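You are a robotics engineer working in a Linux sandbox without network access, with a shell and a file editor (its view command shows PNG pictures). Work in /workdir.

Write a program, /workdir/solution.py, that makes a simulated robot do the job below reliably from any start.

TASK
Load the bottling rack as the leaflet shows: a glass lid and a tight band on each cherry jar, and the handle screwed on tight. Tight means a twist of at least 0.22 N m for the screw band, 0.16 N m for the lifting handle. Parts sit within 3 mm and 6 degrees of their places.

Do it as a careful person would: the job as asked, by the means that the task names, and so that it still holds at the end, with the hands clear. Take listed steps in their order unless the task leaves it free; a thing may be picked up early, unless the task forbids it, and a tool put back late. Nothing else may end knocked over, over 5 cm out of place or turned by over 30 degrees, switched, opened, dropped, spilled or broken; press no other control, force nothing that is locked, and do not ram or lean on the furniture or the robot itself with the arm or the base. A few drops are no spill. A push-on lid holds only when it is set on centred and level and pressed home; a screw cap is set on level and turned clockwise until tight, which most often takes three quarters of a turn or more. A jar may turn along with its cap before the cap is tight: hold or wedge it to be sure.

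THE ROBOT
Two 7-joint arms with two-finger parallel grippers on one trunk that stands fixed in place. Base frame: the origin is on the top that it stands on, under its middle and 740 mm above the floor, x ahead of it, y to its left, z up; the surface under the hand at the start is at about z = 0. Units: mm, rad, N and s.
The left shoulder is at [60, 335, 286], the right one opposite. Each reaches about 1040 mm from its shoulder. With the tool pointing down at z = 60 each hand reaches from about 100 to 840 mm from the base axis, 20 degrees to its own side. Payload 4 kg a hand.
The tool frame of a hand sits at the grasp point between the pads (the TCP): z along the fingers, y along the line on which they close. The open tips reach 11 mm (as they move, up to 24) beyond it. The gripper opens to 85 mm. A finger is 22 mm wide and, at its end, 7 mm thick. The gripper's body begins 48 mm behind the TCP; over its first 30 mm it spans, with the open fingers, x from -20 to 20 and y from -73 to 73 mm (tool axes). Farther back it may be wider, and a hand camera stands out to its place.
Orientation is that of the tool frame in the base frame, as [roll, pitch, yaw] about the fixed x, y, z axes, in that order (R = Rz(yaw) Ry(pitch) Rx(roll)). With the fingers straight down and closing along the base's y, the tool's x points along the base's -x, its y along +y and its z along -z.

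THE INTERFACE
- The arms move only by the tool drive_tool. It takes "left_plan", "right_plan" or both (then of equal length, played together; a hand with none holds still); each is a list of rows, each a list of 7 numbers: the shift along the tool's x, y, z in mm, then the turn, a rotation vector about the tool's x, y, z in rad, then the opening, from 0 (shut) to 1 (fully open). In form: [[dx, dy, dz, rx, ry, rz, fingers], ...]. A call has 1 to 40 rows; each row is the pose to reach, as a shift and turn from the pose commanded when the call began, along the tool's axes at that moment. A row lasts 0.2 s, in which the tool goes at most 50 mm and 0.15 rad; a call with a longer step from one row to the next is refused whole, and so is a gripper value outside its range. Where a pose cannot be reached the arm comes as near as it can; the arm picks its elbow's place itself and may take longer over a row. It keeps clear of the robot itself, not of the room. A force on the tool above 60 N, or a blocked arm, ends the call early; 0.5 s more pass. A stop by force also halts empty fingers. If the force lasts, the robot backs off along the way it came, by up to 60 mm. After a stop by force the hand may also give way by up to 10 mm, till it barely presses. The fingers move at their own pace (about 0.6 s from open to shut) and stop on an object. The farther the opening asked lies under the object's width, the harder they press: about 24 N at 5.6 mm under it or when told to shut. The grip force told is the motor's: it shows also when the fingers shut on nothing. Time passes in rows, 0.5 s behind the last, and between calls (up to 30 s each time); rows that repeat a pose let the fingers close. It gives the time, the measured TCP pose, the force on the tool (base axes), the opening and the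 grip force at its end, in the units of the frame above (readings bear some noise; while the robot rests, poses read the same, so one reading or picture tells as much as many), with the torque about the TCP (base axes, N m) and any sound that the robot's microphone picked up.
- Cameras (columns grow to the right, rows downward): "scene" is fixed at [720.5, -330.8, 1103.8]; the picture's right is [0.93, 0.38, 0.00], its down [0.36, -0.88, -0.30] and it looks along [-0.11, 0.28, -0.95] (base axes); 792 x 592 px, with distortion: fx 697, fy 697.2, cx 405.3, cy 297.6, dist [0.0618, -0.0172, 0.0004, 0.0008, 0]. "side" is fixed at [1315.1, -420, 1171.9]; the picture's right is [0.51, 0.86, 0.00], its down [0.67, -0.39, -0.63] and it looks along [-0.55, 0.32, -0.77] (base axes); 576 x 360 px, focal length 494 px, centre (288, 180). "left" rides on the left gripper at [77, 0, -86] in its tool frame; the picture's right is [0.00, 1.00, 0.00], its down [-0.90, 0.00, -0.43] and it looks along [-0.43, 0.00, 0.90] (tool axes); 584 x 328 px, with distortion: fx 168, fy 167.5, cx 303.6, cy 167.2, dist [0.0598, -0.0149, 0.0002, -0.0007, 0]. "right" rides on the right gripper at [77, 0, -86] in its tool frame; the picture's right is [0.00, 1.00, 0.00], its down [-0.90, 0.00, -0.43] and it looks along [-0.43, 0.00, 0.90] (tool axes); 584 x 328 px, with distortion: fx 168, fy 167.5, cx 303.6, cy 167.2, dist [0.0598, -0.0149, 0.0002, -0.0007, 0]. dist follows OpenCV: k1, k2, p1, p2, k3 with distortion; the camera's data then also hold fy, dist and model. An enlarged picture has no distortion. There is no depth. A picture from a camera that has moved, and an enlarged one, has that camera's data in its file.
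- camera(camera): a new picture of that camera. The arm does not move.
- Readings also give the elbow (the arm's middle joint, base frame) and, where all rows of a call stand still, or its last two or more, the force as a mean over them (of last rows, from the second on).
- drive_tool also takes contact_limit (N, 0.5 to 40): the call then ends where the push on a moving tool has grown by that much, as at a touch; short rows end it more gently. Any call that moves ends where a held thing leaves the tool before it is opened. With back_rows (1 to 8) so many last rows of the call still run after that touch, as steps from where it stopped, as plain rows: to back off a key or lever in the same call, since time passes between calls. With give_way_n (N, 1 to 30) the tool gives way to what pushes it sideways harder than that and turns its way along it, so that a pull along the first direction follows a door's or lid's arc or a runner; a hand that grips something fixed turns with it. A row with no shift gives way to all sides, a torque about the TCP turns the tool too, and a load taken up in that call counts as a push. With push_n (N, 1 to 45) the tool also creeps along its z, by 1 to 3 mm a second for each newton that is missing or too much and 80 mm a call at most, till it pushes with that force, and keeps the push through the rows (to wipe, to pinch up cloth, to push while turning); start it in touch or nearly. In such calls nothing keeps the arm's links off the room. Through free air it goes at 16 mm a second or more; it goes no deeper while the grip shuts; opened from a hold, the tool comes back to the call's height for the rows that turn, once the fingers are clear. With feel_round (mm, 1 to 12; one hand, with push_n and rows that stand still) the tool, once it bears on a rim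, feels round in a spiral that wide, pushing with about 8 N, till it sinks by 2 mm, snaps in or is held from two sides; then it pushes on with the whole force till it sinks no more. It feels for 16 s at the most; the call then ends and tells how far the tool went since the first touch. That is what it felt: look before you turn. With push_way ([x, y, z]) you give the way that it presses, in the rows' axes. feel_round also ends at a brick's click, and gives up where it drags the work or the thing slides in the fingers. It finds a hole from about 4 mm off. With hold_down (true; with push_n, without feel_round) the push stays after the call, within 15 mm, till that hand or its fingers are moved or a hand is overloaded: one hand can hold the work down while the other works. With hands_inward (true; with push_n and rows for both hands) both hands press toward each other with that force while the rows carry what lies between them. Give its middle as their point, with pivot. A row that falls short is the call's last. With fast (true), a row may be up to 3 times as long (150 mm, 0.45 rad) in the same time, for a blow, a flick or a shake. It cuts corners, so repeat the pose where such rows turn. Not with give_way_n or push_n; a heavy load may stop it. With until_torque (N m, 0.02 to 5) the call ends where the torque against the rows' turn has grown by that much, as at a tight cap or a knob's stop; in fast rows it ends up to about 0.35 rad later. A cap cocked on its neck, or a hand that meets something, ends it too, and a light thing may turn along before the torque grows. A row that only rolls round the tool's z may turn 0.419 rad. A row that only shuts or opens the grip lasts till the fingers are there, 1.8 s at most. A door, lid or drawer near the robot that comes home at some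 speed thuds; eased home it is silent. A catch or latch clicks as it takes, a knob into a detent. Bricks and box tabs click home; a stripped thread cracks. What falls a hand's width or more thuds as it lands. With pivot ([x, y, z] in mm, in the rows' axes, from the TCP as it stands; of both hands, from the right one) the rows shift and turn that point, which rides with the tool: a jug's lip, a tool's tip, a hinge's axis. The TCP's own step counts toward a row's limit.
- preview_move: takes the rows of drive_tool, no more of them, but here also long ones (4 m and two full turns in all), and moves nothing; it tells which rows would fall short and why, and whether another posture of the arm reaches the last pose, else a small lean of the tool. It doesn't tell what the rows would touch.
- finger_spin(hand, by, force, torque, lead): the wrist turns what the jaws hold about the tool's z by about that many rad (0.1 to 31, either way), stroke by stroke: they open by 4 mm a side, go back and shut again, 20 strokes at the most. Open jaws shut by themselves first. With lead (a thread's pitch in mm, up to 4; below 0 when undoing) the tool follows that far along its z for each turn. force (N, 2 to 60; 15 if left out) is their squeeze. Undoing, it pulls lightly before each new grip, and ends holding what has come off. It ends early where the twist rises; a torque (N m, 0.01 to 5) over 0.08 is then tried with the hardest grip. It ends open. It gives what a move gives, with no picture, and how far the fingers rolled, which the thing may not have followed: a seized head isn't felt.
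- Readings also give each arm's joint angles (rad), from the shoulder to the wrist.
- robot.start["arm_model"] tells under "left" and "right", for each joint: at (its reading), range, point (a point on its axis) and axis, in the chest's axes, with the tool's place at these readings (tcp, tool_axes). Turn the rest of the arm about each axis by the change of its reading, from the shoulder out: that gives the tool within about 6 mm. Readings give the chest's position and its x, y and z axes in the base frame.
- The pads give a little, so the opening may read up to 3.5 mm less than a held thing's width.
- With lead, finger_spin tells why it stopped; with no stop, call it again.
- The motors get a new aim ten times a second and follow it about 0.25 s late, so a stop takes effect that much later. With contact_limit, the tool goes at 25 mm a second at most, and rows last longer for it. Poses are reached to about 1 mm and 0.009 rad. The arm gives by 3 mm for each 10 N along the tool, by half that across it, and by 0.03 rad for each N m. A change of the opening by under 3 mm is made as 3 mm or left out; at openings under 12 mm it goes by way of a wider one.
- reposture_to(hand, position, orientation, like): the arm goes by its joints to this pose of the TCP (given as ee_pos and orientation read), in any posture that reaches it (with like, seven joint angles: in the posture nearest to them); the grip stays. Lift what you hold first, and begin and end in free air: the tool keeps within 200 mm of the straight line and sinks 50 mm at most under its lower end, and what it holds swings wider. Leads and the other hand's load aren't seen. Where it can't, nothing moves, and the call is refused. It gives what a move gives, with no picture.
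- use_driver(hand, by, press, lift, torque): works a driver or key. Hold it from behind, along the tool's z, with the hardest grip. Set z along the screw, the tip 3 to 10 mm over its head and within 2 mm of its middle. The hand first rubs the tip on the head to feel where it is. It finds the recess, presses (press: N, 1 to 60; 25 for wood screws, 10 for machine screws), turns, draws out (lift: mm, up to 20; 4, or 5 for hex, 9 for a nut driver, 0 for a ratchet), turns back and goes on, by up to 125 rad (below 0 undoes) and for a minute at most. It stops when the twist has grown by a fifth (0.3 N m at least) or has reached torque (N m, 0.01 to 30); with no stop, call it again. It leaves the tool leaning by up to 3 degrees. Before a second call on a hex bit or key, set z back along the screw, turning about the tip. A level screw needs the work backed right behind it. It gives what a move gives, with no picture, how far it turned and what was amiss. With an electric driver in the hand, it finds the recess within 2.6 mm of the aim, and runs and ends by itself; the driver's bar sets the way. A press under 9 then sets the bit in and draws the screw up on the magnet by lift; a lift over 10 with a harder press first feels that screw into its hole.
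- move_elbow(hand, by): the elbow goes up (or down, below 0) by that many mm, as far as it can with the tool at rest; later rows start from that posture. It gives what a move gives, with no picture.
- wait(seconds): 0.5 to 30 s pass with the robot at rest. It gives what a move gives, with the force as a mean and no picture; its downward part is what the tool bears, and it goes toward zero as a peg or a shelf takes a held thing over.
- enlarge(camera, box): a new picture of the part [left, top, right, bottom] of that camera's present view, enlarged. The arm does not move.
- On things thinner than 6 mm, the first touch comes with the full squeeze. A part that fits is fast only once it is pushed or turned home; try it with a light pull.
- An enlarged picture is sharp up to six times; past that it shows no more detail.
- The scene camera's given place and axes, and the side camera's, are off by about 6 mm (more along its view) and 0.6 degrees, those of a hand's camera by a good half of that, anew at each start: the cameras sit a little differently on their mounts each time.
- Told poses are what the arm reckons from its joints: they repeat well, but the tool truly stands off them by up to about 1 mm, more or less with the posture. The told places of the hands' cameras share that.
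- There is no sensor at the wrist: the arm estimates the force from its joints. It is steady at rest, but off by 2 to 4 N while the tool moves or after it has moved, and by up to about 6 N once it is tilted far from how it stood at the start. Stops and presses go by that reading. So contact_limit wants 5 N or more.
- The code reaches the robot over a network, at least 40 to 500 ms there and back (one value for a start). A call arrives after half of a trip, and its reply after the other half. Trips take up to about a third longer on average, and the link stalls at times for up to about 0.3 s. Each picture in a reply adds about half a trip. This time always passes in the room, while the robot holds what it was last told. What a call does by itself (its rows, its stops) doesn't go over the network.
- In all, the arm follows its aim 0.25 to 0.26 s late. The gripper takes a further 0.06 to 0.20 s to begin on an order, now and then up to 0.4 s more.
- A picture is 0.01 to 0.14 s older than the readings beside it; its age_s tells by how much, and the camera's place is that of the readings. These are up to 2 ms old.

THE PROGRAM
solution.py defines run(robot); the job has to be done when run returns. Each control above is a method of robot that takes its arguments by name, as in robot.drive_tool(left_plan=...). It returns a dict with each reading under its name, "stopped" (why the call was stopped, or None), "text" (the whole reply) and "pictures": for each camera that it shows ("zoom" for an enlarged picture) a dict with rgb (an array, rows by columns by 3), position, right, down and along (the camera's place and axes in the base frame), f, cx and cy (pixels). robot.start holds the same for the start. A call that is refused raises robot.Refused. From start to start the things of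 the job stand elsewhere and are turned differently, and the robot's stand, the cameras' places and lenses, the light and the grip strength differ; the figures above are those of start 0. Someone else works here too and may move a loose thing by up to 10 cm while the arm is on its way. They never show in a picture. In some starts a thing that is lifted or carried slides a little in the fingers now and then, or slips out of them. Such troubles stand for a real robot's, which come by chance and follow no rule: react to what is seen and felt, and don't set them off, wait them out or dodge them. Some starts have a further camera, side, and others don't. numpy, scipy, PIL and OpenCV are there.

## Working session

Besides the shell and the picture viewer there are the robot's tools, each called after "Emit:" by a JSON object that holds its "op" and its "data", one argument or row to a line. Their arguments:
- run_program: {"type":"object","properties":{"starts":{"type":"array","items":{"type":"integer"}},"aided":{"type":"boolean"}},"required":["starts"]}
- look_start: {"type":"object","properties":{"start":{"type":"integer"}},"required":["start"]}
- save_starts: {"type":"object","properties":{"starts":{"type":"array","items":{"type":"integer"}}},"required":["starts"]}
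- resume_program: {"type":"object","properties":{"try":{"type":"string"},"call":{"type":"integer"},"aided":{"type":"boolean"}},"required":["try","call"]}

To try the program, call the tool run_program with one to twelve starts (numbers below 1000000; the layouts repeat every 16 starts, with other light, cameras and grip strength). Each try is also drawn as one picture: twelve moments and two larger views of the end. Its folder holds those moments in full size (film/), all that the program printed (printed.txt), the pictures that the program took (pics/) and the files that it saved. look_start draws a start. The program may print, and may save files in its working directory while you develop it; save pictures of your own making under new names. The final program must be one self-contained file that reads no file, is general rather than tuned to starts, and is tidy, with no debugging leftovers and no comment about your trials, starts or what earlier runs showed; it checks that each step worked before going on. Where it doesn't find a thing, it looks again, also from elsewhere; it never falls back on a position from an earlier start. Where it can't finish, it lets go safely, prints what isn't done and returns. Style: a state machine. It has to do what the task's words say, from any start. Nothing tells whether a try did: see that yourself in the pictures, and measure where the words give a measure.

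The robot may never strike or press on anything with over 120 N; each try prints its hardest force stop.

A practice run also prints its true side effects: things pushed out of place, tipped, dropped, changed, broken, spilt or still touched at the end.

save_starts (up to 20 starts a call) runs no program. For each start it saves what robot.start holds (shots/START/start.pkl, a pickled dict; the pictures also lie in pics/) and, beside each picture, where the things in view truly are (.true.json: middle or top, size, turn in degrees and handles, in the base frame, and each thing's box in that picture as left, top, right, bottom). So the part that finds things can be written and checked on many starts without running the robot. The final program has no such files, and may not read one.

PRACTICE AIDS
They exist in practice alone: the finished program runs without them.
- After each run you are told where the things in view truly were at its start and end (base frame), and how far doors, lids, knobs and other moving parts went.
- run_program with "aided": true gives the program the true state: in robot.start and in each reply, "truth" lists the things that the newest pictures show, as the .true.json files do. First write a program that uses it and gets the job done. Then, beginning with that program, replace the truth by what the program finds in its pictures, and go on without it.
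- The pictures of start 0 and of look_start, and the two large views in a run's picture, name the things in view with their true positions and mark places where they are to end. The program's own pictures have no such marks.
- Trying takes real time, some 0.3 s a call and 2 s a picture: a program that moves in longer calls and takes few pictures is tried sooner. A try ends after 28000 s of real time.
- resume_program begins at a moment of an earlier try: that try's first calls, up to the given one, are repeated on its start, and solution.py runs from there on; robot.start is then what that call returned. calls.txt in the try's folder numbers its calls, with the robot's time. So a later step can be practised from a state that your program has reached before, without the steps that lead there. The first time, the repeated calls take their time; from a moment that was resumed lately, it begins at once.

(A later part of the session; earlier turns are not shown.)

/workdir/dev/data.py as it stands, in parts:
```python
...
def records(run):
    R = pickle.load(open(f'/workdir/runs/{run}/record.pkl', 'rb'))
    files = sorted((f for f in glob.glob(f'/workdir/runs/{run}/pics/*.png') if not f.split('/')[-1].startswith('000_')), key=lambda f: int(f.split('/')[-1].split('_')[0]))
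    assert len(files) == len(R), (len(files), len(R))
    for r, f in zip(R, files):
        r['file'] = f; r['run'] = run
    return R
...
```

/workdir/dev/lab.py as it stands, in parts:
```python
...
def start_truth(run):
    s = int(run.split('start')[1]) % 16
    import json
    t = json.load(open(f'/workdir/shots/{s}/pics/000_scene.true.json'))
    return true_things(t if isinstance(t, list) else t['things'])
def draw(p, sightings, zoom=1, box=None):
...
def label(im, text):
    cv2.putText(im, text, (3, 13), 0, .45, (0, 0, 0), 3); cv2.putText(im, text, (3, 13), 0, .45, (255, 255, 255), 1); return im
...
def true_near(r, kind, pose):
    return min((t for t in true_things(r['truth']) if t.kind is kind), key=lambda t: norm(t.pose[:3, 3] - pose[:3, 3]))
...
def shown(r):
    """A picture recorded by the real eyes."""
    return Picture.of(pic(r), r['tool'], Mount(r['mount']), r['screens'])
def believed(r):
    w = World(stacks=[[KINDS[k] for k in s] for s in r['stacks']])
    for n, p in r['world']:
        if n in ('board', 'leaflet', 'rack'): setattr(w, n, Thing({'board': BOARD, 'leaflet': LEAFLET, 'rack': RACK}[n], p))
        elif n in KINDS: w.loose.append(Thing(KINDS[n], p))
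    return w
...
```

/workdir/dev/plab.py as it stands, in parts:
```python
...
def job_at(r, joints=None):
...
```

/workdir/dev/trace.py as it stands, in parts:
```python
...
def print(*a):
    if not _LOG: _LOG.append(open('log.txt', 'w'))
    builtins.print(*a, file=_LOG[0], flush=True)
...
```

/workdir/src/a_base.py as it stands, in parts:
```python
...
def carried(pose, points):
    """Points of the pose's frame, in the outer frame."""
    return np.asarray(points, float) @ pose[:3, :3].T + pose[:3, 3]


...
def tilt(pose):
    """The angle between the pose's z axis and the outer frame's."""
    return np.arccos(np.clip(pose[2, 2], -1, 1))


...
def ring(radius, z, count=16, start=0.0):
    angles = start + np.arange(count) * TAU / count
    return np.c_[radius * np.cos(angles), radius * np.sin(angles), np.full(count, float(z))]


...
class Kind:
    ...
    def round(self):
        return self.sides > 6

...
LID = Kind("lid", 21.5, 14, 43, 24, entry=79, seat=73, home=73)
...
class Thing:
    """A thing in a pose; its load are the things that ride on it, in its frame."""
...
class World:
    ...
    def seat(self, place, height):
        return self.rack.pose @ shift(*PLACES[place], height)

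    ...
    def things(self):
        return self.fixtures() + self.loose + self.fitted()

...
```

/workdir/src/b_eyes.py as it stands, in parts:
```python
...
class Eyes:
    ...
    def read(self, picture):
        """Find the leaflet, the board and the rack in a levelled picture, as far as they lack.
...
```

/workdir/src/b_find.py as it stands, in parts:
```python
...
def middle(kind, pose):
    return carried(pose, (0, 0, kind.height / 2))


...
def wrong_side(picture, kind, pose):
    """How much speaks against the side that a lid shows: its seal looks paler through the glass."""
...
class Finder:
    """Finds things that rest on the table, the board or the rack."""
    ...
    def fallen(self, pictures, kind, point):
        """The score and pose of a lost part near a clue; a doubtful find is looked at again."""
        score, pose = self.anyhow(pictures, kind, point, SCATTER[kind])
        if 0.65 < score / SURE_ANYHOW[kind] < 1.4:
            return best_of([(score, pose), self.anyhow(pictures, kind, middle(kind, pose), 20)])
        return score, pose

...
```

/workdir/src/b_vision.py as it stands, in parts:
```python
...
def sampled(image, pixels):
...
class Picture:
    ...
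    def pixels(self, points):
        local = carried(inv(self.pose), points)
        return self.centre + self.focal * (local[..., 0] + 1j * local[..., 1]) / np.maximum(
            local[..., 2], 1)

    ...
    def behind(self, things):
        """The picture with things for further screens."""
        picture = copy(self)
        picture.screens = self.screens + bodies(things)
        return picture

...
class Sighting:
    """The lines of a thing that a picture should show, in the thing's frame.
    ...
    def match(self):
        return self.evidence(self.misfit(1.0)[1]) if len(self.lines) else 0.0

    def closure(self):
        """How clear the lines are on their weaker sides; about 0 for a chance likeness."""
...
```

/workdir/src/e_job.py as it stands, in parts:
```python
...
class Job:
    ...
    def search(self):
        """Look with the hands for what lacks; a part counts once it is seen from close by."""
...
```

View /tmp/m.png

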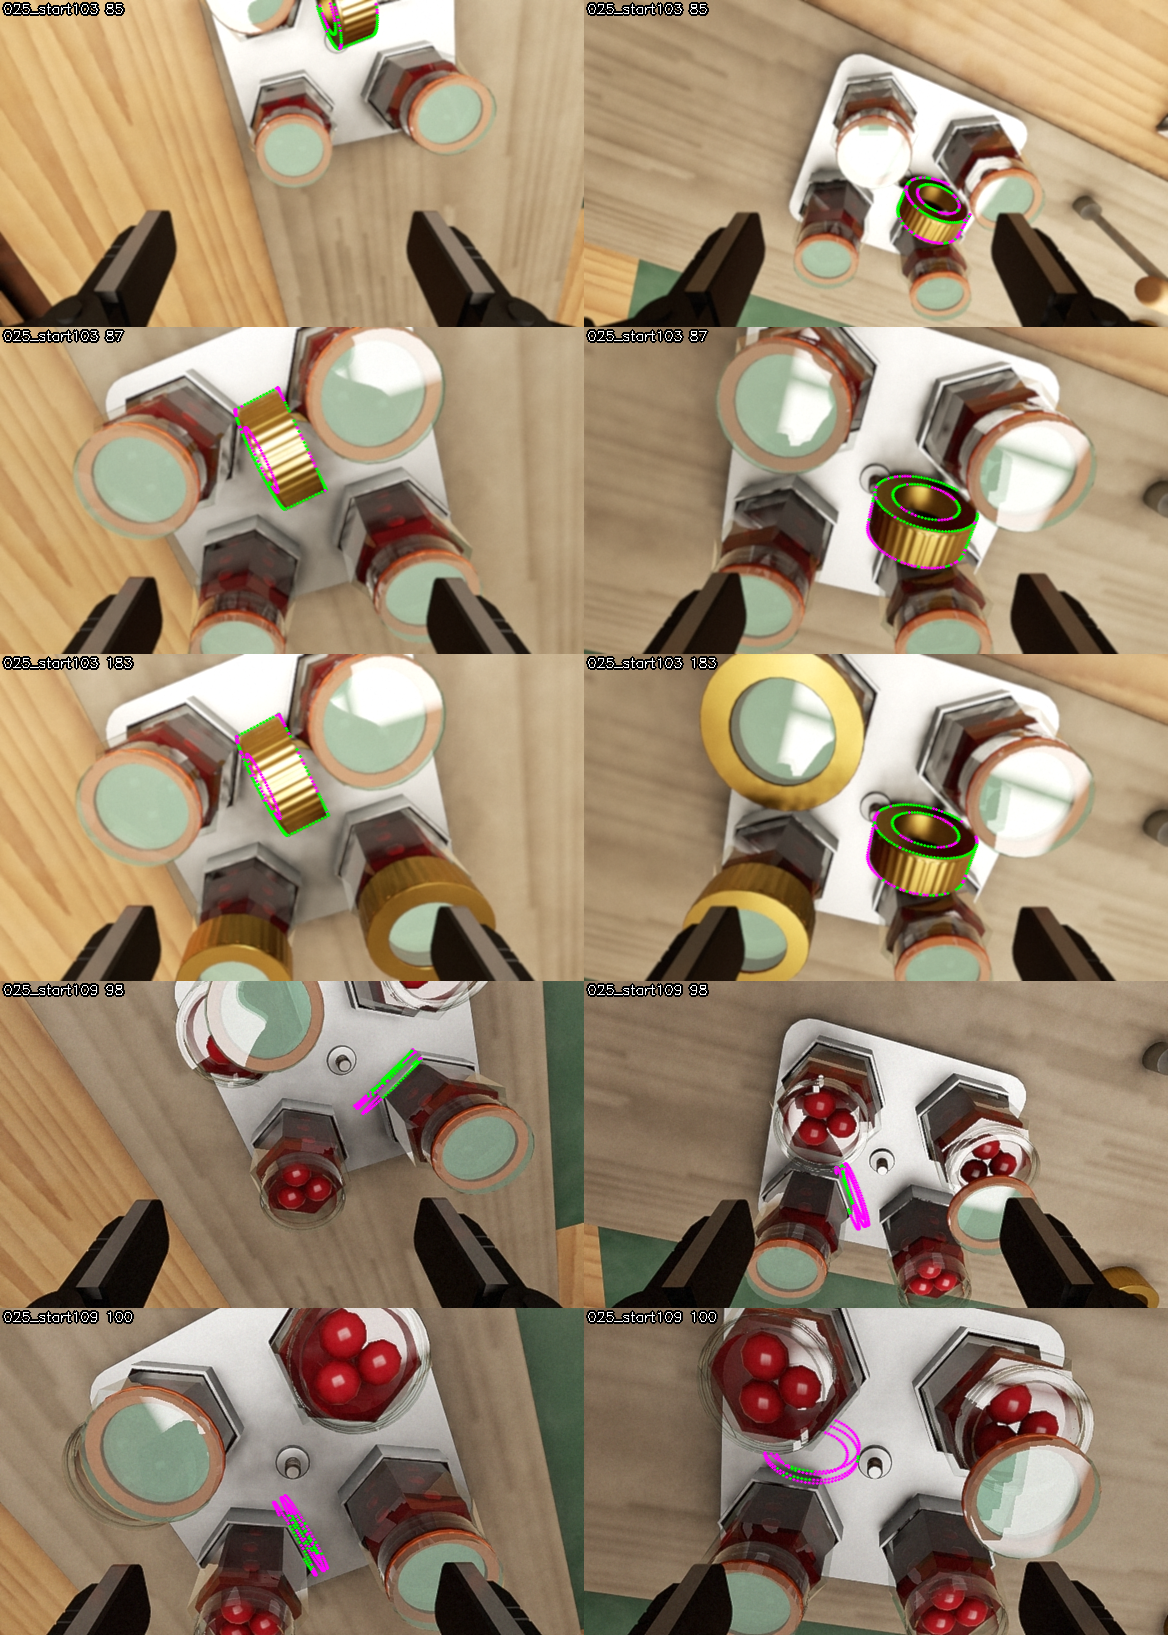

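```bash
cd /workdir && sed -n 130,200p runs/025_start109/log.txt | cut -c1-200; cat dev/plab.py dev/lab.py dev/record.py
```

```text
    ~ look #86 lid 1.18 moved 0.8 tilt 0 err [-0.7  0.8 -0. ] tilt 0/0 yaw 0.0
[453 +3 cpu 0.4] let_go z 93.1 w 54.8 F [-0.  1. -1.] Tz 0.15 q [ 0.1  0.9 -0.7  1.5  0.8  1.1  1.2]
[456 +0 cpu 0.1] choose right lid at [ 563. -128.   10.] tilt 0 -> 1 [387.  -1.  83.] pitch 0 cost 0.2
    ~ look #87 lid 0.62 moved 0.2 tilt 0 err [-0.6  0.7 -0. ] tilt 0/0 yaw 0.0
[456 +3 cpu 0.3] approach z 90.7 w 54.8 F [1. 2. 1.] Tz 0.13 q [-0.   0.9 -0.8  1.4  0.7  1.1  1.4]
    ~ look #88 lid 0.95 moved 0.4 tilt 0 err [-0.6  1.1 -0. ] tilt 0/0 yaw 0.0
[458 +6 cpu 0.1] grasp z 38.1 w 42.3 F [-0.  0. -1.] Tz 0.14 q [-0.   1.  -0.7  1.5  0.8  1.   1.4]
[464 +5 cpu 0.0] carry z 127.7 w 0.0 F [-0.  2. -0.] Tz 0.07 q [ 0.2  0.8 -0.9  1.6  0.7  1.1  1.3]
carry: DROP lid row 10/16 over [36. 28. 90.]
[469 +4 cpu 0.0] recover 
    ~ survey #89 stacks [1, 1, 2, 1, 0] loose b14 b b b l l h rack [430.  -43.5  10. ] 0 board [428.9 -23.9]
[473 +8 cpu 16.0] survey 
    ~ examine #98 lid at [414.  -5.  79.]: ['0.63'] err [ -0.7  85.7 -16.8] tilt 16/0 yaw 0.0 missing 1
    ~ examine #100 lid at [430. -44.  32.]: ['0.58'] err [ -2.2 -67.9 -10.8] tilt 9/0 yaw 0.0 missing 1
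    ~ examine #102 lid at [ 661. -187.    7.]: ['0.32'] err [ -21.6 -112.6   21.5] tilt 100/0 yaw 0.0 missing 1
    ~ examine #104 lid at [ 206. -190.    7.]: ['0.44'] err [-182.9  -84.7  -65.8] tilt 105/0 yaw 0.0 missing 1
    ~ examine #106 lid at [  85. -147.   17.]: ['0.56'] err [-249.2  -78.7  -91.9] tilt 97/0 yaw 0.0 missing 1
    ~ examine #108 lid at [ 201. -259.    7.]: ['0.24'] err [-221.7 -123.  -107.4] tilt 110/0 yaw 0.0 missing 1
    ~ search #110 stacks [1, 1, 2, 1, 0] loose b14 b b b l l h rack [430.  -43.5  10. ] 0 board [428.9 -23.9]
    ~ search #119 stacks [1, 1, 2, 1, 0] loose b14 b b b l l h rack [430.  -43.5  10. ] 0 board [428.9 -23.9]
    ~ search #128 stacks [1, 1, 2, 1, 0] loose b14 b b b l l h rack [430.  -43.5  10. ] 0 board [428.9 -23.9]
    ~ search #137 stacks [1, 1, 2, 1, 0] loose b14 b b b l l h rack [430.  -43.5  10. ] 0 board [428.9 -23.9]
    ~ search #146 stacks [1, 1, 2, 1, 0] loose b14 b b b l l h rack [430.  -43.5  10. ] 0 board [428.9 -23.9]
    ~ end #155 stacks [1, 1, 2, 1, 0] loose b14 b b b l l h rack [430.  -43.5  10. ] 0 board [428.9 -23.9]
[481 +192 cpu 63.9] search 
[673 +0 cpu 0.1] choose left lid at [673.  52.  10.] tilt 0 -> 1 [387.  -1.  83.] pitch 0 cost 0.8
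    ~ look #155 lid 1.29 moved 1.0 tilt 0 err [-0.1 -0.2 -0.2] tilt 0/0 yaw 0.0
[673 +11 cpu 0.2] approach z 92.1 w 54.8 F [-2.  1. -0.] Tz 0.05 q [ 0.3  1.1 -0.4  0.8  0.3  1.3  0.5]
    ~ look #156 lid 1.43 moved 0.5 tilt 0 err [ 0.1 -0.7 -0. ] tilt 0/0 yaw 0.0
[684 +5 cpu 0.1] grasp z 38.0 w 41.5 F [-2.  0.  1.] Tz 0.04 q [ 0.3  1.2 -0.4  0.8  0.4  1.2  0.5]
    * t 694 glass seal lid now at [435.0, -18.0, 32.0] tilt 42 tools [array([387.,  -2., 126.]), array([ 327., -511.,  362.])]
[689 +5 cpu 0.0] carry z 126.2 w 41.5 F [ 0. -0. -2.] Tz 0.11 q [ 0.5  0.6 -0.5  1.7  0.3  0.9  0.2]
    ~ held #157 0.64 slid [-0.1  0.2 -0.4] 0 err [-0.2 -1.   0.2] tilt 0/0 yaw 0.0
    ~ seat #158 ['0.95', '0.55'] jar [0.1 0.3] err [-0.2  0.8  0. ] tilt 0/0 yaw -0.1
    ~ proud 0.1
[694 +4 cpu 0.4] set_in z 111.1 w 41.5 F [-1.  1.  4.] Tz 0.02 q [ 0.5  0.6 -0.4  1.7  0.4  0.9  0.2]
    ~ placed #159 True 1.15 err [-0.2 -0.1 -0.2] tilt 0/0 yaw 0.0
[698 +3 cpu 0.1] let_go z 164.7 w 55.7 F [ 0.  0. -1.] Tz -0.04 q [ 0.5  0.6 -0.5  1.6  0.3  1.   0.2]
[700 +0 cpu 1.6] choose left lid at [698. -31.  10.] tilt 0 -> None [639. -38.  10.] pitch 10 cost 3.8
    ~ look #160 lid 0.95 moved 1.3 tilt 0 err [ 0.2  0.1 -0. ] tilt 0/0 yaw 0.0
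[700 +5 cpu 0.2] approach z 92.0 w 55.7 F [-1. -0.  2.] Tz 0.08 q [ 0.4  1.1 -0.3  0.8  0.2  1.1  0.1]
    ~ look #161 lid 1.26 moved 0.3 tilt 0 err [ 0.2 -0.2 -0. ] tilt 0/0 yaw 0.0
[706 +6 cpu 0.1] grasp z 37.5 w 42.0 F [-0. -2.  2.] Tz 0.10 q [ 0.4  1.2 -0.3  0.8  0.2  1.   0.1]
[711 +3 cpu 0.0] carry z 46.8 w 42.0 F [-1. -0.  1.] Tz 0.01 q [ 0.4  1.  -0.3  1.1  0.3  0.9 -0. ]
    ~ held #162 0.66 slid [ 0.4 -0.3 -0.2] 0 err [-0.3 -0.1  0.2] tilt 1/0 yaw 0.0
    ~ proud -0.5
[714 +3 cpu 0.2] set_aside z 37.1 w 42.0 F [-4.  2.  6.] Tz 0.06 q [ 0.4  1.  -0.3  1.1  0.3  0.9 -0. ]
    ~ look #163 lid 1.09 moved 0.3 tilt 0 err [-0.1  0.2 -0. ] tilt 0/0 yaw 0.0
[717 +3 cpu 0.2] let_go z 90.4 w 55.7 F [-0. -2. -1.] Tz -0.06 q [ 0.4  1.  -0.3  1.1  0.3  1.  -0. ]
[720 +0 cpu 0.1] choose left lid at [639. -38.  10.] tilt 0 -> 3 [473. -87.  83.] pitch 0 cost 1.0
    ~ look #164 lid 1.28 moved 0.4 tilt 0 err [ 0.2  0.2 -0.2] tilt 0/0 yaw 0.0
[720 +3 cpu 0.2] approach z 90.8 w 55.7 F [-2. -0. -1.] Tz -0.07 q [ 0.5  1.1 -0.3  0.7  0.2  1.4  0. ]
    ~ look #165 lid 1.40 moved 0.4 tilt 0 err [ 0.2 -0.2 -0.2] tilt 0/0 yaw 0.0
[724 +6 cpu 0.2] grasp z 37.1 w 42.0 F [-2. -2.  1.] Tz 0.16 q [ 0.5  1.2 -0.2  0.7  0.2  1.3  0. ]
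[729 +5 cpu 0.0] carry z 125.0 w 42.0 F [ 0.  0. -1.] Tz -0.01 q [ 0.7  0.8 -0.2  1.2  0.2  1.1 -0.4]
    ~ held #166 0.67 slid [ 0.1 -0.1  0.2] 0 err [-0.2 -0.2 -0.5] tilt 0/0 yaw 0.0
    ~ seat #167 ['0.89', '0.64'] jar [-0.1  0.3] err [-0.6 -0.3  0. ] tilt 0/0 yaw 0.3
    ~ proud 0.6
[734 +4 cpu 0.4] set_in z 111.1 w 42.0 F [-2.  1.  2.] Tz 0.01 q [ 0.7  0.8 -0.2  1.2  0.2  1.1 -0.4]
    ~ placed #168 True 1.26 err [0.1 0.1 0.3] tilt 0/0 yaw 0.0
[738 +3 cpu 0.1] let_go z 164.8 w 55.7 F [-0. -1. -1.] Tz -0.05 q [ 0.7  0.8 -0.2  1.2  0.2  1.2 -0.4]
[740 +6 cpu 0.0] choose 
[746 +0 cpu 0.0] choose 
choose: no lid is in sight and in reach
[746 +0 cpu 0.0] recover 
    ~ survey #169 stacks [1, 2, 2, 2, 0] loose b14 b b b h rack [430.  -43.5  10. ] 0 board [428.9 -23.9]
[746 +0 cpu 19.4] survey 
    ~ examine #178 lid at [414.  -5.  79.]: ['0.65'] err [38.2 19.1 48.5] tilt 9/42 yaw 0.0 missing 1
    ~ examine #180 lid at [430. -43.  32.]: ['1.18'] err [ 1.1 -0.   0.5] tilt 42/42 yaw 0.0 missing 0
    ~ end #182 stacks [1, 2, 2, 2, 0] loose b14 b b b h l42 rack [430.  -43.5  10. ] 0 board [428.9 -23.9]
[746 +54 cpu 16.5] search 
"""Planner experiments on recorded situations."""
exec(open('/workdir/dev/lab.py').read())
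import types
for _f in ('src/d_plan.py', 'src/e_job.py'): exec(compile(open('/workdir/' + _f).read(), _f, 'exec'))
class _Refused(Exception): pass
def job_at(r, joints=None):
    st = pickle.load(open('/workdir/shots/0/start.pkl', 'rb'))
    job = Job(types.SimpleNamespace(start=st, Refused=_Refused))
    w = believed(r); job.world.__dict__.update(w.__dict__)
    for a in job.arms:
        put(a, (joints or r.get('joints') or {}).get(a.side, Arm.REST)); a.can_follow = lambda path: True
        a.move = lambda path, a=a, **k: put(a, a.follow(a.joints, path))
        a.resting = norm(a.pose[:3, 3] - a.rest[:3, 3]) < 30
    return job
def put(a, q):
    T = a.forward(q)[0]; R = a.link.readings
    R[a.side + '_joint angles'] = q; R[a.side + '_ee_pos'] = T[:3, 3]; R[a.side + '_orientation'] = Rotation.from_matrix(T[:3, :3]).as_euler('xyz')
def why(a, joints, path):
    for goal in in_steps(a.forward(joints)[0], path, 50):
        q = a.follow(joints, [goal])
        if q is None: return 'fails at %s from q %s' % (goal[:3, 3].round(), joints.round(2))
        joints = q
    return 'ok q %s' % joints.round(1)
"""Loads the program's parts and the recorded data, for experiments."""
import sys, time, pickle; sys.path.insert(0, '/workdir/dev')
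import os
for _f in ('src/a_base.py', 'src/c_motion.py', 'src/b_vision.py', 'src/b_find.py', 'src/b_eyes.py'):
    if os.path.exists('/workdir/' + _f): exec(compile(open('/workdir/' + _f).read(), _f, 'exec'))
_t = open('/workdir/dev/truth_eyes.py').read(); exec(_t[:_t.index('class Eyes')])
from data import *
from mont import mont
np.set_printoptions(suppress=True, linewidth=200, precision=2)
def start_truth(run):
    s = int(run.split('start')[1]) % 16
    import json
    t = json.load(open(f'/workdir/shots/{s}/pics/000_scene.true.json'))
    return true_things(t if isinstance(t, list) else t['things'])
def draw(p, sightings, zoom=1, box=None):
    im = cv2.resize(p.rgb[:, :, ::-1].clip(0, 255).astype(np.uint8), None, fx=zoom, fy=zoom, interpolation=cv2.INTER_CUBIC)
    allp = []
    for s in sightings:
        if not len(s.lines): continue
        px, w = p.lines(carried(s.thing.pose, s.lines)); c = s.misfit(1.0)[1]; allp.append(px)
        for u, k in zip(px, c):
            cv2.circle(im, (int(((u.real + .5) * zoom - .5) * 16), int(((u.imag + .5) * zoom - .5) * 16)), 14, (0, 255, 0) if k > .4 else (255, 0, 255), -1, cv2.LINE_AA, 4)
    if box and allp:
        a = np.concatenate(allp) * zoom; c = complex(a.real.min() + a.real.max(), a.imag.min() + a.imag.max()) / 2; h = max(np.ptp(a.real), np.ptp(a.imag)) * .65
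        M = np.array([[box / 2 / h, 0, box / 2 - c.real * box / 2 / h], [0, box / 2 / h, box / 2 - c.imag * box / 2 / h]])
        im = cv2.warpAffine(im, M, (box, box))
    return im
def label(im, text):
    cv2.putText(im, text, (3, 13), 0, .45, (0, 0, 0), 3); cv2.putText(im, text, (3, 13), 0, .45, (255, 255, 255), 1); return im
def twist(P): return np.r_[P[:3, 3], np.degrees(rotation_vector(P))]
KINDS = {k.name: k for k in (JAR, LID, BAND, HANDLE, RACK)}
def screens(tool, width): return [planes(carried(tool, corners(*b)), 1.0) for b in hand_boxes(width)[:6]]
def true_near(r, kind, pose):
    return min((t for t in true_things(r['truth']) if t.kind is kind), key=lambda t: norm(t.pose[:3, 3] - pose[:3, 3]))
def close_looks(kind, tags=('look', 'held', 'placed'), runs=RUNS, fallen=False):
    cal = pickle.load(open('/tmp/cal.pkl', 'rb'))
    for run in runs:
        start_truth(run)
        for i, r in enumerate(records(run)):
            if r['tag'] in tags and r.get('kind') == kind.name and (run.endswith('11') and i > 17) == fallen:
                g = r['guess'] if 'guess' in r else [t for t in true_things(r['truth']) if t.kind is RACK][0].pose @ shift(*PLACES[r['place']], kind.home)
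                t = true_near(r, kind, g)
                if kind in (LID, BAND): t.pose = t.pose @ turn(z=heading(g) - heading(t.pose))
                yield r, Picture.of(pic(r), r['tool'], Mount(cal[run, r['cam']][0]), screens(r['tool'], r['width'])), t

def fitted_true(r):
    T = true_things(r['truth']); rack = [t for t in T if t.kind is RACK][0]
    return [Thing(KINDS[k], rack.pose @ shift(*PLACES[i], KINDS[k].home)) for i, st in enumerate(r['stacks']) for k in st]
def true_world(run):
    w = World()
    for t in start_truth(run):
        if t.kind in (BOARD, LEAFLET, RACK): setattr(w, t.kind.name, t)
    return w
def error(kind, true, pose):
    d = middle(kind, pose) - middle(kind, true); h = 0 if kind in (LID, BAND) else np.degrees(wrapped(heading(pose) - heading(true), TAU / kind.sides))
    return np.r_[d, np.degrees(tilt(inv(true) @ pose)), h]
import json
def shot(s, cam='scene'):
    """An undistorted start picture with the true things of that start."""
    st = pickle.load(open(f'/workdir/shots/{s}/start.pkl', 'rb')); d = st['pictures'].get(cam)
    th = {}
    for c in st['pictures']:
        for t in json.load(open(f'/workdir/shots/{s}/pics/000_{c}.true.json'))['things']: th[(t['name'], tuple(t['centre']))] = t
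    return st, (undist(d) if d else None), true_things(list(th.values()))
def undist(d):
    rgb = d['rgb']
    if 'dist' in d: rgb = cv2.undistort(rgb, np.array([[d['f'], 0, d['cx'] - .5], [0, d['f'], d['cy'] - .5], [0, 0, 1]]), np.array(d['dist']))
    return dict(d, rgb=rgb)

def told(data):
    axes = np.column_stack([data[axis] for axis in ("right", "down", "along")])
    return shift(*data["position"]) @ turn(*rotation_vector(axes))
def scene_pic(d): return Picture.of(d, shift(), Mount(told(d)), [])
def panorama(run, which=0):
    R = records(run); k = [i for i, r in enumerate(R) if r['tag'] == 'survey'][which]
    return Picture.levelled([scene_pic(undist(pic(r))) for r in R[k:k + 7]], 2 / 3), R[k]
def show(im, path='/tmp/m.png'): cv2.imwrite(path, im[..., ::-1].clip(0, 255).astype(np.uint8) if im.ndim == 3 else (im / im.max() * 255).clip(0, 255).astype(np.uint8))
def arm_screens(st):
    import types
    L = Link(types.SimpleNamespace(start=st))
    return [planes(s) for h in ('left', 'right') for s in Arm(L, h).solids()]
def shown(r):
    """A picture recorded by the real eyes."""
    return Picture.of(pic(r), r['tool'], Mount(r['mount']), r['screens'])
def believed(r):
    w = World(stacks=[[KINDS[k] for k in s] for s in r['stacks']])
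    for n, p in r['world']:
        if n in ('board', 'leaflet', 'rack'): setattr(w, n, Thing({'board': BOARD, 'leaflet': LEAFLET, 'rack': RACK}[n], p))
        elif n in KINDS: w.loose.append(Thing(KINDS[n], p))
    return w
def overviews(run):
    R = [r for r in records(run) if r['tag'] in ('survey', 'search')]
    for k in range(0, len(R) - 8, 9): yield Picture.levelled([shown(r) for r in R[k:k + 9]], 2 / 3), R[k]
def bare_eyes(w):
    e = Eyes.__new__(Eyes); e.world, e.finder, e.rack_seen = w, Finder(w), False; return e

# ---- development only: records pictures and compares what is found with the truth
import pickle
_REC = []; _CTX = {}
def _truth(link):
    try: return true_things(link.readings['truth']) if 'truth' in link.readings else None
    except Exception: return None
def _err(link, kind, pose):
    T = _truth(link); T = [t for t in T or [] if t.kind is kind]
    if not T or pose is None: return ''
    t = min(T, key=lambda t: norm(middle(kind, t.pose) - middle(kind, pose)))
    h = 0 if kind.round or tilt(t.pose) > .7 else np.degrees(wrapped(heading(pose) - heading(t.pose), TAU / max(kind.sides, 2)))
    return 'err %s tilt %.0f/%.0f yaw %.1f' % ((middle(kind, pose) - middle(kind, t.pose)).round(1), np.degrees(tilt(pose)), np.degrees(tilt(t.pose)), h)
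_enl = Camera.enlarged
def _enlarged(self, centre, share):
    p = _enl(self, centre, share); w = _CTX['eyes'].world; d = self.link.readings['pictures']['zoom']
    _REC.append(dict(_CTX['meta'], cam=self.name, t=self.link.readings['t'], truth=self.link.readings.get('truth'), pic={k: v for k, v in d.items() if k != 'rgb'}, tool=self.carrier,
                     width=self.arm.width if self.arm else None, mount=self.mount.pose, screens=p.screens, stacks=[[k.name for k in s] for s in w.stacks],
                     joints={a.side: a.joints for a in self.arms}, world=[(t.kind.name, t.pose.copy()) for t in [w.board, w.leaflet, w.rack] + w.loose if t]))
    pickle.dump(_REC, open('record.pkl', 'wb')); return p
Camera.enlarged = _enlarged
_SC = []; _PO = []
def _scored(owner, name):
    f = getattr(owner, name) if owner else globals()[name]
    def g(*a, **k):
        r = f(*a, **k); _SC.append('%.2f' % r[0]); _PO[:] = [r[1]]; return r
    setattr(owner, name, g) if owner else globals().__setitem__(name, g)
_scored(Finder, 'near'); _scored(Finder, 'seated'); _scored(Finder, 'fallen'); _scored(None, 'find_in_hand'); _scored(None, 'fitted')
def _watched(name, tag, meta, report):
    f = getattr(Eyes, name)
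    def g(self, *a, **k):
        _CTX.update(eyes=self, meta=dict(meta(self, *a), tag=tag)); _SC.clear(); _PO[:] = [None]; n = len(_REC)
        try: r = f(self, *a, **k)
        except Setback: print('    ~', tag, '#%d' % n, 'FAILED', _SC[-2:]); raise
        print('    ~', tag, '#%d' % n, report(self, self.scene.link, r, *a)); return r
    setattr(Eyes, name, g)
def _world(e, L, r, *a):
    w = e.world; T = _truth(L); s = 'stacks %s loose %s' % ([len(x) for x in w.stacks], ' '.join(t.kind.name[0] + ('%.0f' % np.degrees(tilt(t.pose)) if tilt(t.pose) > FLAT else '') for t in w.loose))
    if w.rack: s += ' rack %s %.0f' % (w.rack.pose[:3, 3].round(1), np.degrees(heading(w.rack.pose)))
    if w.board: s += ' board %s' % w.board.pose[:2, 3].round(1)
    return s + (' NO LEAFLET' if not w.leaflet else '')
_watched('survey', 'survey', lambda e: {}, _world)
_watched('scan', 'search', lambda e, arm: {}, _world)
_watched('end_search', 'end', lambda e: {}, _world)
_watched('examine', 'examine', lambda e, arm, kind, point, v: dict(kind=kind.name, centre=point), lambda e, L, r, arm, kind, point, v: '%s at %s: %s %s missing %d' % (kind.name, point.round(), _SC[-1:], _err(L, kind, _PO[0]), e.world.missing(kind)))
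_watched('calibrate', 'calib', lambda e, arm, v: {}, lambda e, L, r, arm, v: _err(L, RACK, e.world.rack.pose) + ' ' + _world(e, L, r))
_watched('look_at', 'look', lambda e, arm, t, reach: dict(kind=t.kind.name, guess=t.pose.copy(), reach=reach), lambda e, L, r, arm, t, reach: '%s %s moved %.1f tilt %.0f %s' % (t.kind.name, _SC[-1], norm(t.pose[:3, 3] - _CTX['meta']['guess'][:3, 3]), np.degrees(tilt(t.pose)), _err(L, t.kind, t.pose)))
_watched('look_in_hand', 'held', lambda e, arm, k, hold: dict(kind=k.name, guess=arm.pose @ inv(hold)), lambda e, L, r, arm, k, hold: '%s FAILED' % _SC[-1] if r is None else '%s slid %s %.0f %s' % (_SC[-1], ((arm.pose @ inv(r) - arm.pose @ inv(hold))[:3, 3]).round(1), np.degrees(tilt(r @ inv(hold))), _err(L, k, arm.pose @ inv(r))))
_watched('look_at_seat', 'seat', lambda e, arm, held, place: dict(kind=held.kind.name, place=place, guess=held.pose), lambda e, L, r, arm, held, place: '%s jar %s %s' % (_SC, (inv(e.world.seat(place, 0)) @ r)[:2, 3].round(1), _err(L, JAR, r @ shift(z=JAR.home - held.kind.seat)) if held.kind.round else _err(L, RACK, e.world.rack.pose)))
_watched('seated', 'placed', lambda e, arm, kind, place: dict(kind=kind.name, place=place), lambda e, L, r, arm, kind, place: '%s %s %s' % (r is not None, _SC[-1], _err(L, kind, _PO[0])))
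_lower = Job.lower
def _lowered(self, beyond):
    r = _lower(self, beyond); print('    ~ proud %.1f' % r); return r
Job.lower = _lowered
```

```bash
cd /workdir && cat > /tmp/g17.py <<'EOF'
exec(open('/workdir/dev/plab.py').read())
ims=[]
for run,i,kind in (('025_start109',98,LID),('025_start109',100,LID),('025_start109',178,LID)):
    R=records(run); r=R[i+1]; job=job_at(r); w=job.world; F=Finder(w); t0=time.time()
    P0=[shown(R[i]),shown(R[i+1])]
    s,q=F.fallen(P0,kind,r['centre'])
    P=[p.behind(w.things()) for p in P0]
    th=Thing(kind,q)
    print(run,i,'%.2f'%s,middle(kind,q).round(),'%.0f'%np.degrees(tilt(q)),[(round(Sighting(p,th).match(),2),round(Sighting(p,th).closure(),2),round(float(wrong_side(p,kind,q)),2)) for p in P], '%.0fs'%(time.time()-t0))
    print([ (x['name'],x['centre'],x['tilt']) for x in r['truth'] if 'lid' in x['name']])
    ims+= [label(draw(p,[Sighting(p,th)],1),f'{run} {i}') for p in P]
cv2.imwrite('/tmp/m.png',np.vstack([np.hstack(ims[k:k+2]) for k in range(0,len(ims),2)]))
EOF
OMP_NUM_THREADS=1 python3 /tmp/g17.py; sed -n 200,260p runs/025_start109/log.txt | cut -c1-220
```

```text
025_start109 98 0.63 [385.  -1.  73.] 16 [(np.float64(0.29), np.float64(0.51), 0.0), (np.float64(0.22), np.float64(0.35), 0.0)] 8s
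[('glass seal lid', [386.0, -87.0, 90.0], 0), ('glass seal lid', [476.0, -18.0, 96.0], 0), ('glass seal lid', [673.0, 51.0, 17.0], 0), ('glass seal lid', [698.0, -32.0, 17.0], 0)]
025_start109 100 0.58 [474. -86.  85.] 9 [(np.float64(0.36), np.float64(0.52), 0.0), (np.float64(0.17), np.float64(0.2), 0.0)] 7s
[('glass seal lid', [386.0, -87.0, 90.0], 0), ('glass seal lid', [476.0, -18.0, 96.0], 0), ('glass seal lid', [673.0, 51.0, 17.0], 0), ('glass seal lid', [698.0, -32.0, 17.0], 0)]
025_start109 178 0.65 [473.   1.  80.] 9 [(np.float64(0.37), np.float64(0.49), 0.0), (np.float64(0.26), np.float64(0.29), 0.0)] 7s
[('glass seal lid', [386.0, -87.0, 90.0], 0), ('glass seal lid', [435.0, -18.0, 32.0], 42), ('glass seal lid', [387.0, 0.0, 90.0], 0), ('glass seal lid', [473.0, -87.0, 90.0], 0)]
[746 +54 cpu 16.5] search 
[800 +16 cpu 2.1] choose 
[816 +0 cpu 2.0] choose 
choose: no lid is in sight and in reach
[816 +0 cpu 0.0] recover 
    ~ survey #182 stacks [1, 2, 2, 2, 0] loose b14 b b b h rack [430.  -43.5  10. ] 0 board [428.9 -23.9]
[816 +0 cpu 17.4] survey 
    ~ examine #191 lid at [440. -16.  34.]: ['0.99'] err [0.9 0.3 0.2] tilt 42/42 yaw 0.0 missing 0
    ~ end #193 stacks [1, 2, 2, 2, 0] loose b14 b b b h l42 rack [430.  -43.5  10. ] 0 board [428.9 -23.9]
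[816 +34 cpu 7.9] search 
[850 +15 cpu 2.0] choose 
[865 +0 cpu 2.1] choose 
choose: no lid is in sight and in reach
[865 +0 cpu 0.0] recover 
    ~ survey #193 stacks [1, 2, 2, 2, 0] loose b14 b b b h rack [430.  -43.5  10. ] 0 board [428.9 -23.9]
[865 +0 cpu 18.3] survey 
    ~ examine #202 lid at [440. -16.  34.]: ['1.01'] err [0.7 0.1 0. ] tilt 42/42 yaw 0.0 missing 0
    ~ end #204 stacks [1, 2, 2, 2, 0] loose b14 b b b h l42 rack [430.  -43.5  10. ] 0 board [428.9 -23.9]
[865 +36 cpu 9.0] search 
[901 +14 cpu 2.4] choose 
[916 +0 cpu 2.3] choose 
choose: no lid is in sight and in reach
Not done: 1 x lid not fitted; 4 x band not fitted; 1 x handle not fitted
[916 +0 cpu 0.0] finish 
```

View /tmp/m.png

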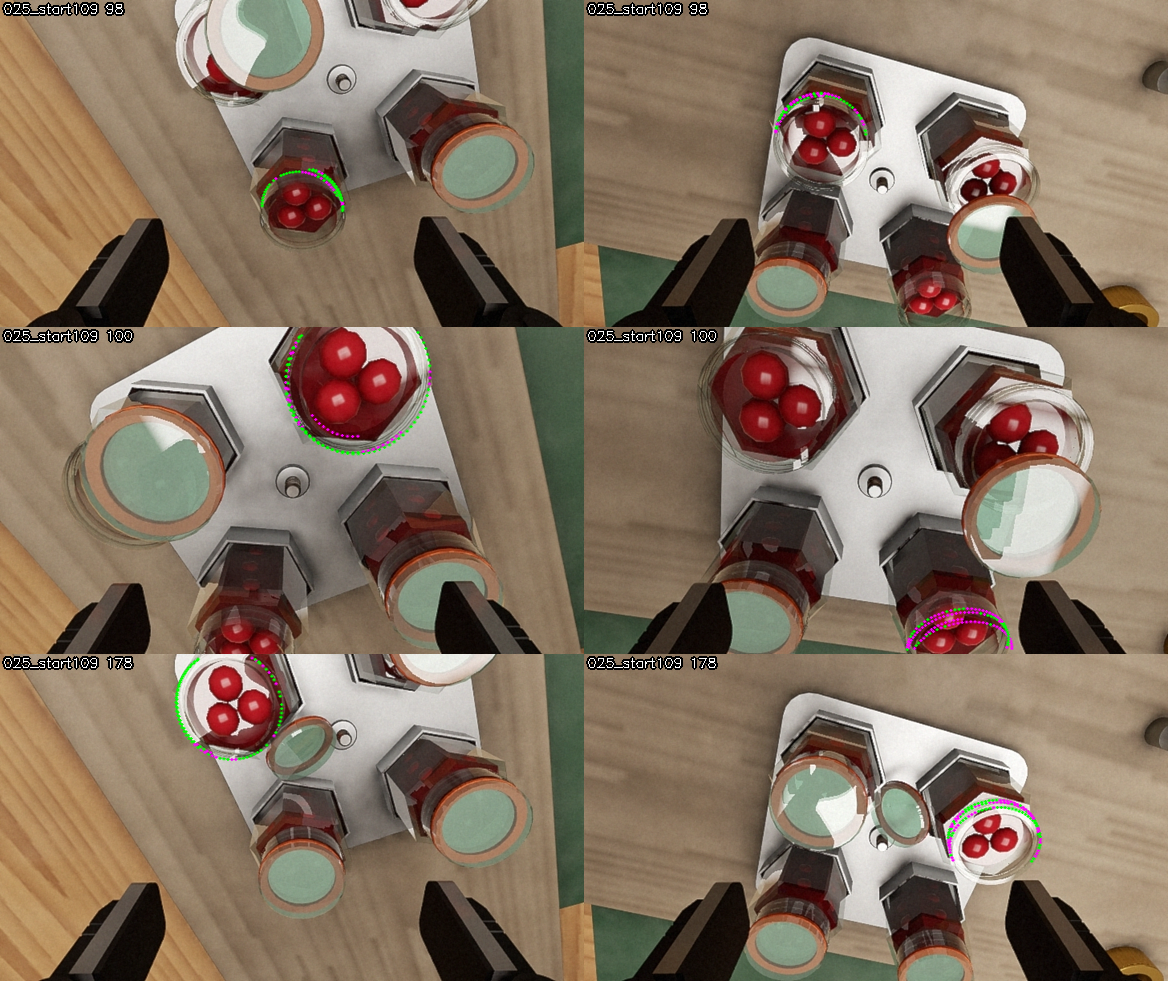

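```bash
cd /workdir && grep -h "~ examine" runs/02[0-5]_*/log.txt runs/01[89]_*/log.txt | grep "band at" | python3 -c "
import sys,re,numpy as np
T=[];F=[]
for l in sys.stdin:
    m=re.search(r\"\['([-\d.]+)'\] err \[([^\]]*)\]\",l)
    if not m: continue
    e=np.linalg.norm([float(x) for x in m.group(2).split()])
    (T if e<6 else F).append(float(m.group(1)))
print('true',sorted(T)); print('false',sorted(F)[::-1][:25])
"; grep -h "~ examine" runs/02[0-5]_*/log.txt runs/01[89]_*/log.txt | grep "lid at" | python3 -c "
import sys,re,numpy as np
T=[];F=[]
for l in sys.stdin:
    m=re.search(r\"\['([-\d.]+)'\] err \[([^\]]*)\]\",l)
    if not m: continue
    e=np.linalg.norm([float(x) for x in m.group(2).split()])
    (T if e<6 else F).append(float(m.group(1)))
print('true',sorted(T)); print('false',sorted(F)[::-1][:25])
"; cat dev/ed.py; cat dev/sum.py
```

```text
true [0.26, 0.29, 0.82, 1.18, 1.24, 1.27, 1.32, 1.32, 1.32, 1.33, 1.44, 1.45, 1.45, 1.49, 1.54, 1.54, 1.57]
false [0.59, 0.56, 0.55, 0.54, 0.51, 0.51, 0.5, 0.5, 0.49, 0.49, 0.43, 0.43, 0.41, 0.41, 0.4, 0.4, 0.39, 0.39, 0.39, 0.39, 0.39, 0.38, 0.37, 0.37, 0.37]
true [0.64, 0.71, 0.72, 0.83, 0.87, 0.9, 0.94, 0.96, 0.98, 0.99, 1.01, 1.03, 1.04, 1.05, 1.06, 1.08, 1.08, 1.08, 1.09, 1.12, 1.16, 1.17, 1.18, 1.2, 1.22, 1.25, 1.26, 1.31]
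false [0.65, 0.63, 0.58, 0.56, 0.44, 0.32, 0.27, 0.24]
def sub(path, old, new):
    path = '/workdir/src/' + path + '.py' if '/' not in path else path
    s = open(path).read()
    assert s.count(old) == 1, (path, old[:60], s.count(old))
    open(path, 'w').write(s.replace(old, new))
def between(path, start, end, new):
    """Replace from start up to (not including) end."""
    path = '/workdir/src/' + path + '.py' if '/' not in path else path
    s = open(path).read()
    assert s.count(start) == 1, (path, start[:60], s.count(start))
    a = s.index(start); b = s.index(end, a) if end else len(s)
    open(path, 'w').write(s[:a] + new + s[b:])
"""Summary of runs: usage sum.py NNN [maxlines] [starts...]"""
import sys, glob, re
for d in sorted(glob.glob(f'/workdir/runs/{sys.argv[1]}_start*'), key=lambda d: int(d.split('start')[1])):
    if sys.argv[3:] and d.split('start')[1] not in sys.argv[3:]: continue
    L = open(d + '/log.txt').read().split('\n')
    print('==', d.split('_')[-1], L[-2][:6], 'moves', sum('] grasp' in l for l in L), 'staged', sum('] set_aside' in l for l in L), 'examined', sum('~ examine' in l for l in L), '|', L[-3][:110])
    n = 0
    for i, l in enumerate(L[:-3]):
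        m = re.search(r'slid \[(.*?)\] (\d+)', l); e = re.search(r'err \[(.*?)\]', l)
        odd = (l and not l.startswith(('[', '    ~', '    |', '    * ')) or '~ held' in l and 'FAILED' in l or re.search(r'placed #\d+ False', l) or '~ search' in l or 'NO LEAF' in l or '~ examine' in l
               or l.startswith('    |') and not re.search('rolled|rose to the torque|torque against|torque grew|fall short|left the tool', l)
               or m and (max(abs(float(x)) for x in m[1].split()) > 4 or int(m[2]) > 5) or e and max(abs(float(x)) for x in e[1].split()) > 2.5
               or '] choose' in l and 'None' in l and int(re.search(r'tilt (\d+)', l)[1]) > 35)
        l = re.sub(r' +', ' ', l.strip()).replace('; the commanded pose is now the measured one', '').replace('the right arm was stopped: stopped in', '').replace('the left arm was stopped: stopped in', '').replace('. ', ' ').replace('[ ', '[')
        if odd and n < int((sys.argv + [8])[2]): print(' ', i + 1, l[:130]); n += 1
```

```bash
cd /workdir && cat > /tmp/g18.py <<'EOF'
exec(open('/workdir/dev/plab.py').read())
import glob
def sg(picture,pose):
    colours = [sampled(picture.rgb, picture.pixels(carried(pose, ring(radius, 7.5, 24))))[0] + 1 for radius in (19.2, 8)]
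    seal, glass = (np.median(np.log(colour[:, 0] / colour[:, 2])) for colour in colours)
    return seal-glass
out=[];fal=[]
for d in sorted(glob.glob('/workdir/runs/02[345]_start*')):
    run=d.split('/')[-1]
    try: R=records(run); start_truth(run)
    except Exception as e: continue
    for i,r in enumerate(R):
        if r['tag'] in('look','placed') and r.get('kind')=='lid' and r['truth']:
            try:
                w=believed(r)
                g=r['guess'] if 'guess' in r else w.seat(r['place'],LID.home)
                t=true_near(r,LID,g)
            except Exception as e: continue
            if norm(middle(LID,t.pose)-middle(LID,g))>12: continue
            p=shown(r); out.append((sg(p,t.pose),np.sign(carried(inv(t.pose),p.eye)[2]),r['tag'],run,i))
        if r['tag']=='placed' and r.get('kind')=='jar':
            w=believed(r); p=shown(r); fal.append(sg(p,w.seat(r['place'],LID.home)))
out.sort(key=lambda x:x[0])
print(len(out)); 
for o in out[:14]: print('%.2f'%o[0],*o[1:])
print(np.percentile([o[0] for o in out],[0,1,5,50,95,100]))
print('empty',len(fal),np.percentile(fal,[0,5,50,90,95,99,100]))
EOF
OMP_NUM_THREADS=1 timeout 550 python3 /tmp/g18.py
```

```text
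491
-0.01 1.0 look 024_start122 51
-0.00 1.0 look 025_start99 112
0.00 1.0 look 024_start67 78
0.00 1.0 look 023_start75 67
0.01 1.0 look 024_start80 69
0.01 1.0 look 024_start48 61
0.02 1.0 look 024_start67 79
0.02 1.0 look 023_start67 82
0.02 1.0 placed 023_start65 49
0.02 1.0 placed 024_start67 84
0.02 1.0 look 024_start85 88
0.03 1.0 placed 023_start67 73
0.03 1.0 placed 023_start71 85
0.03 1.0 look 024_start67 65
[-0.01  0.01  0.05  0.34  0.46  0.57]
empty 135 [-1.14 -1.02 -0.62 -0.07 -0.04  0.02  0.04]
```

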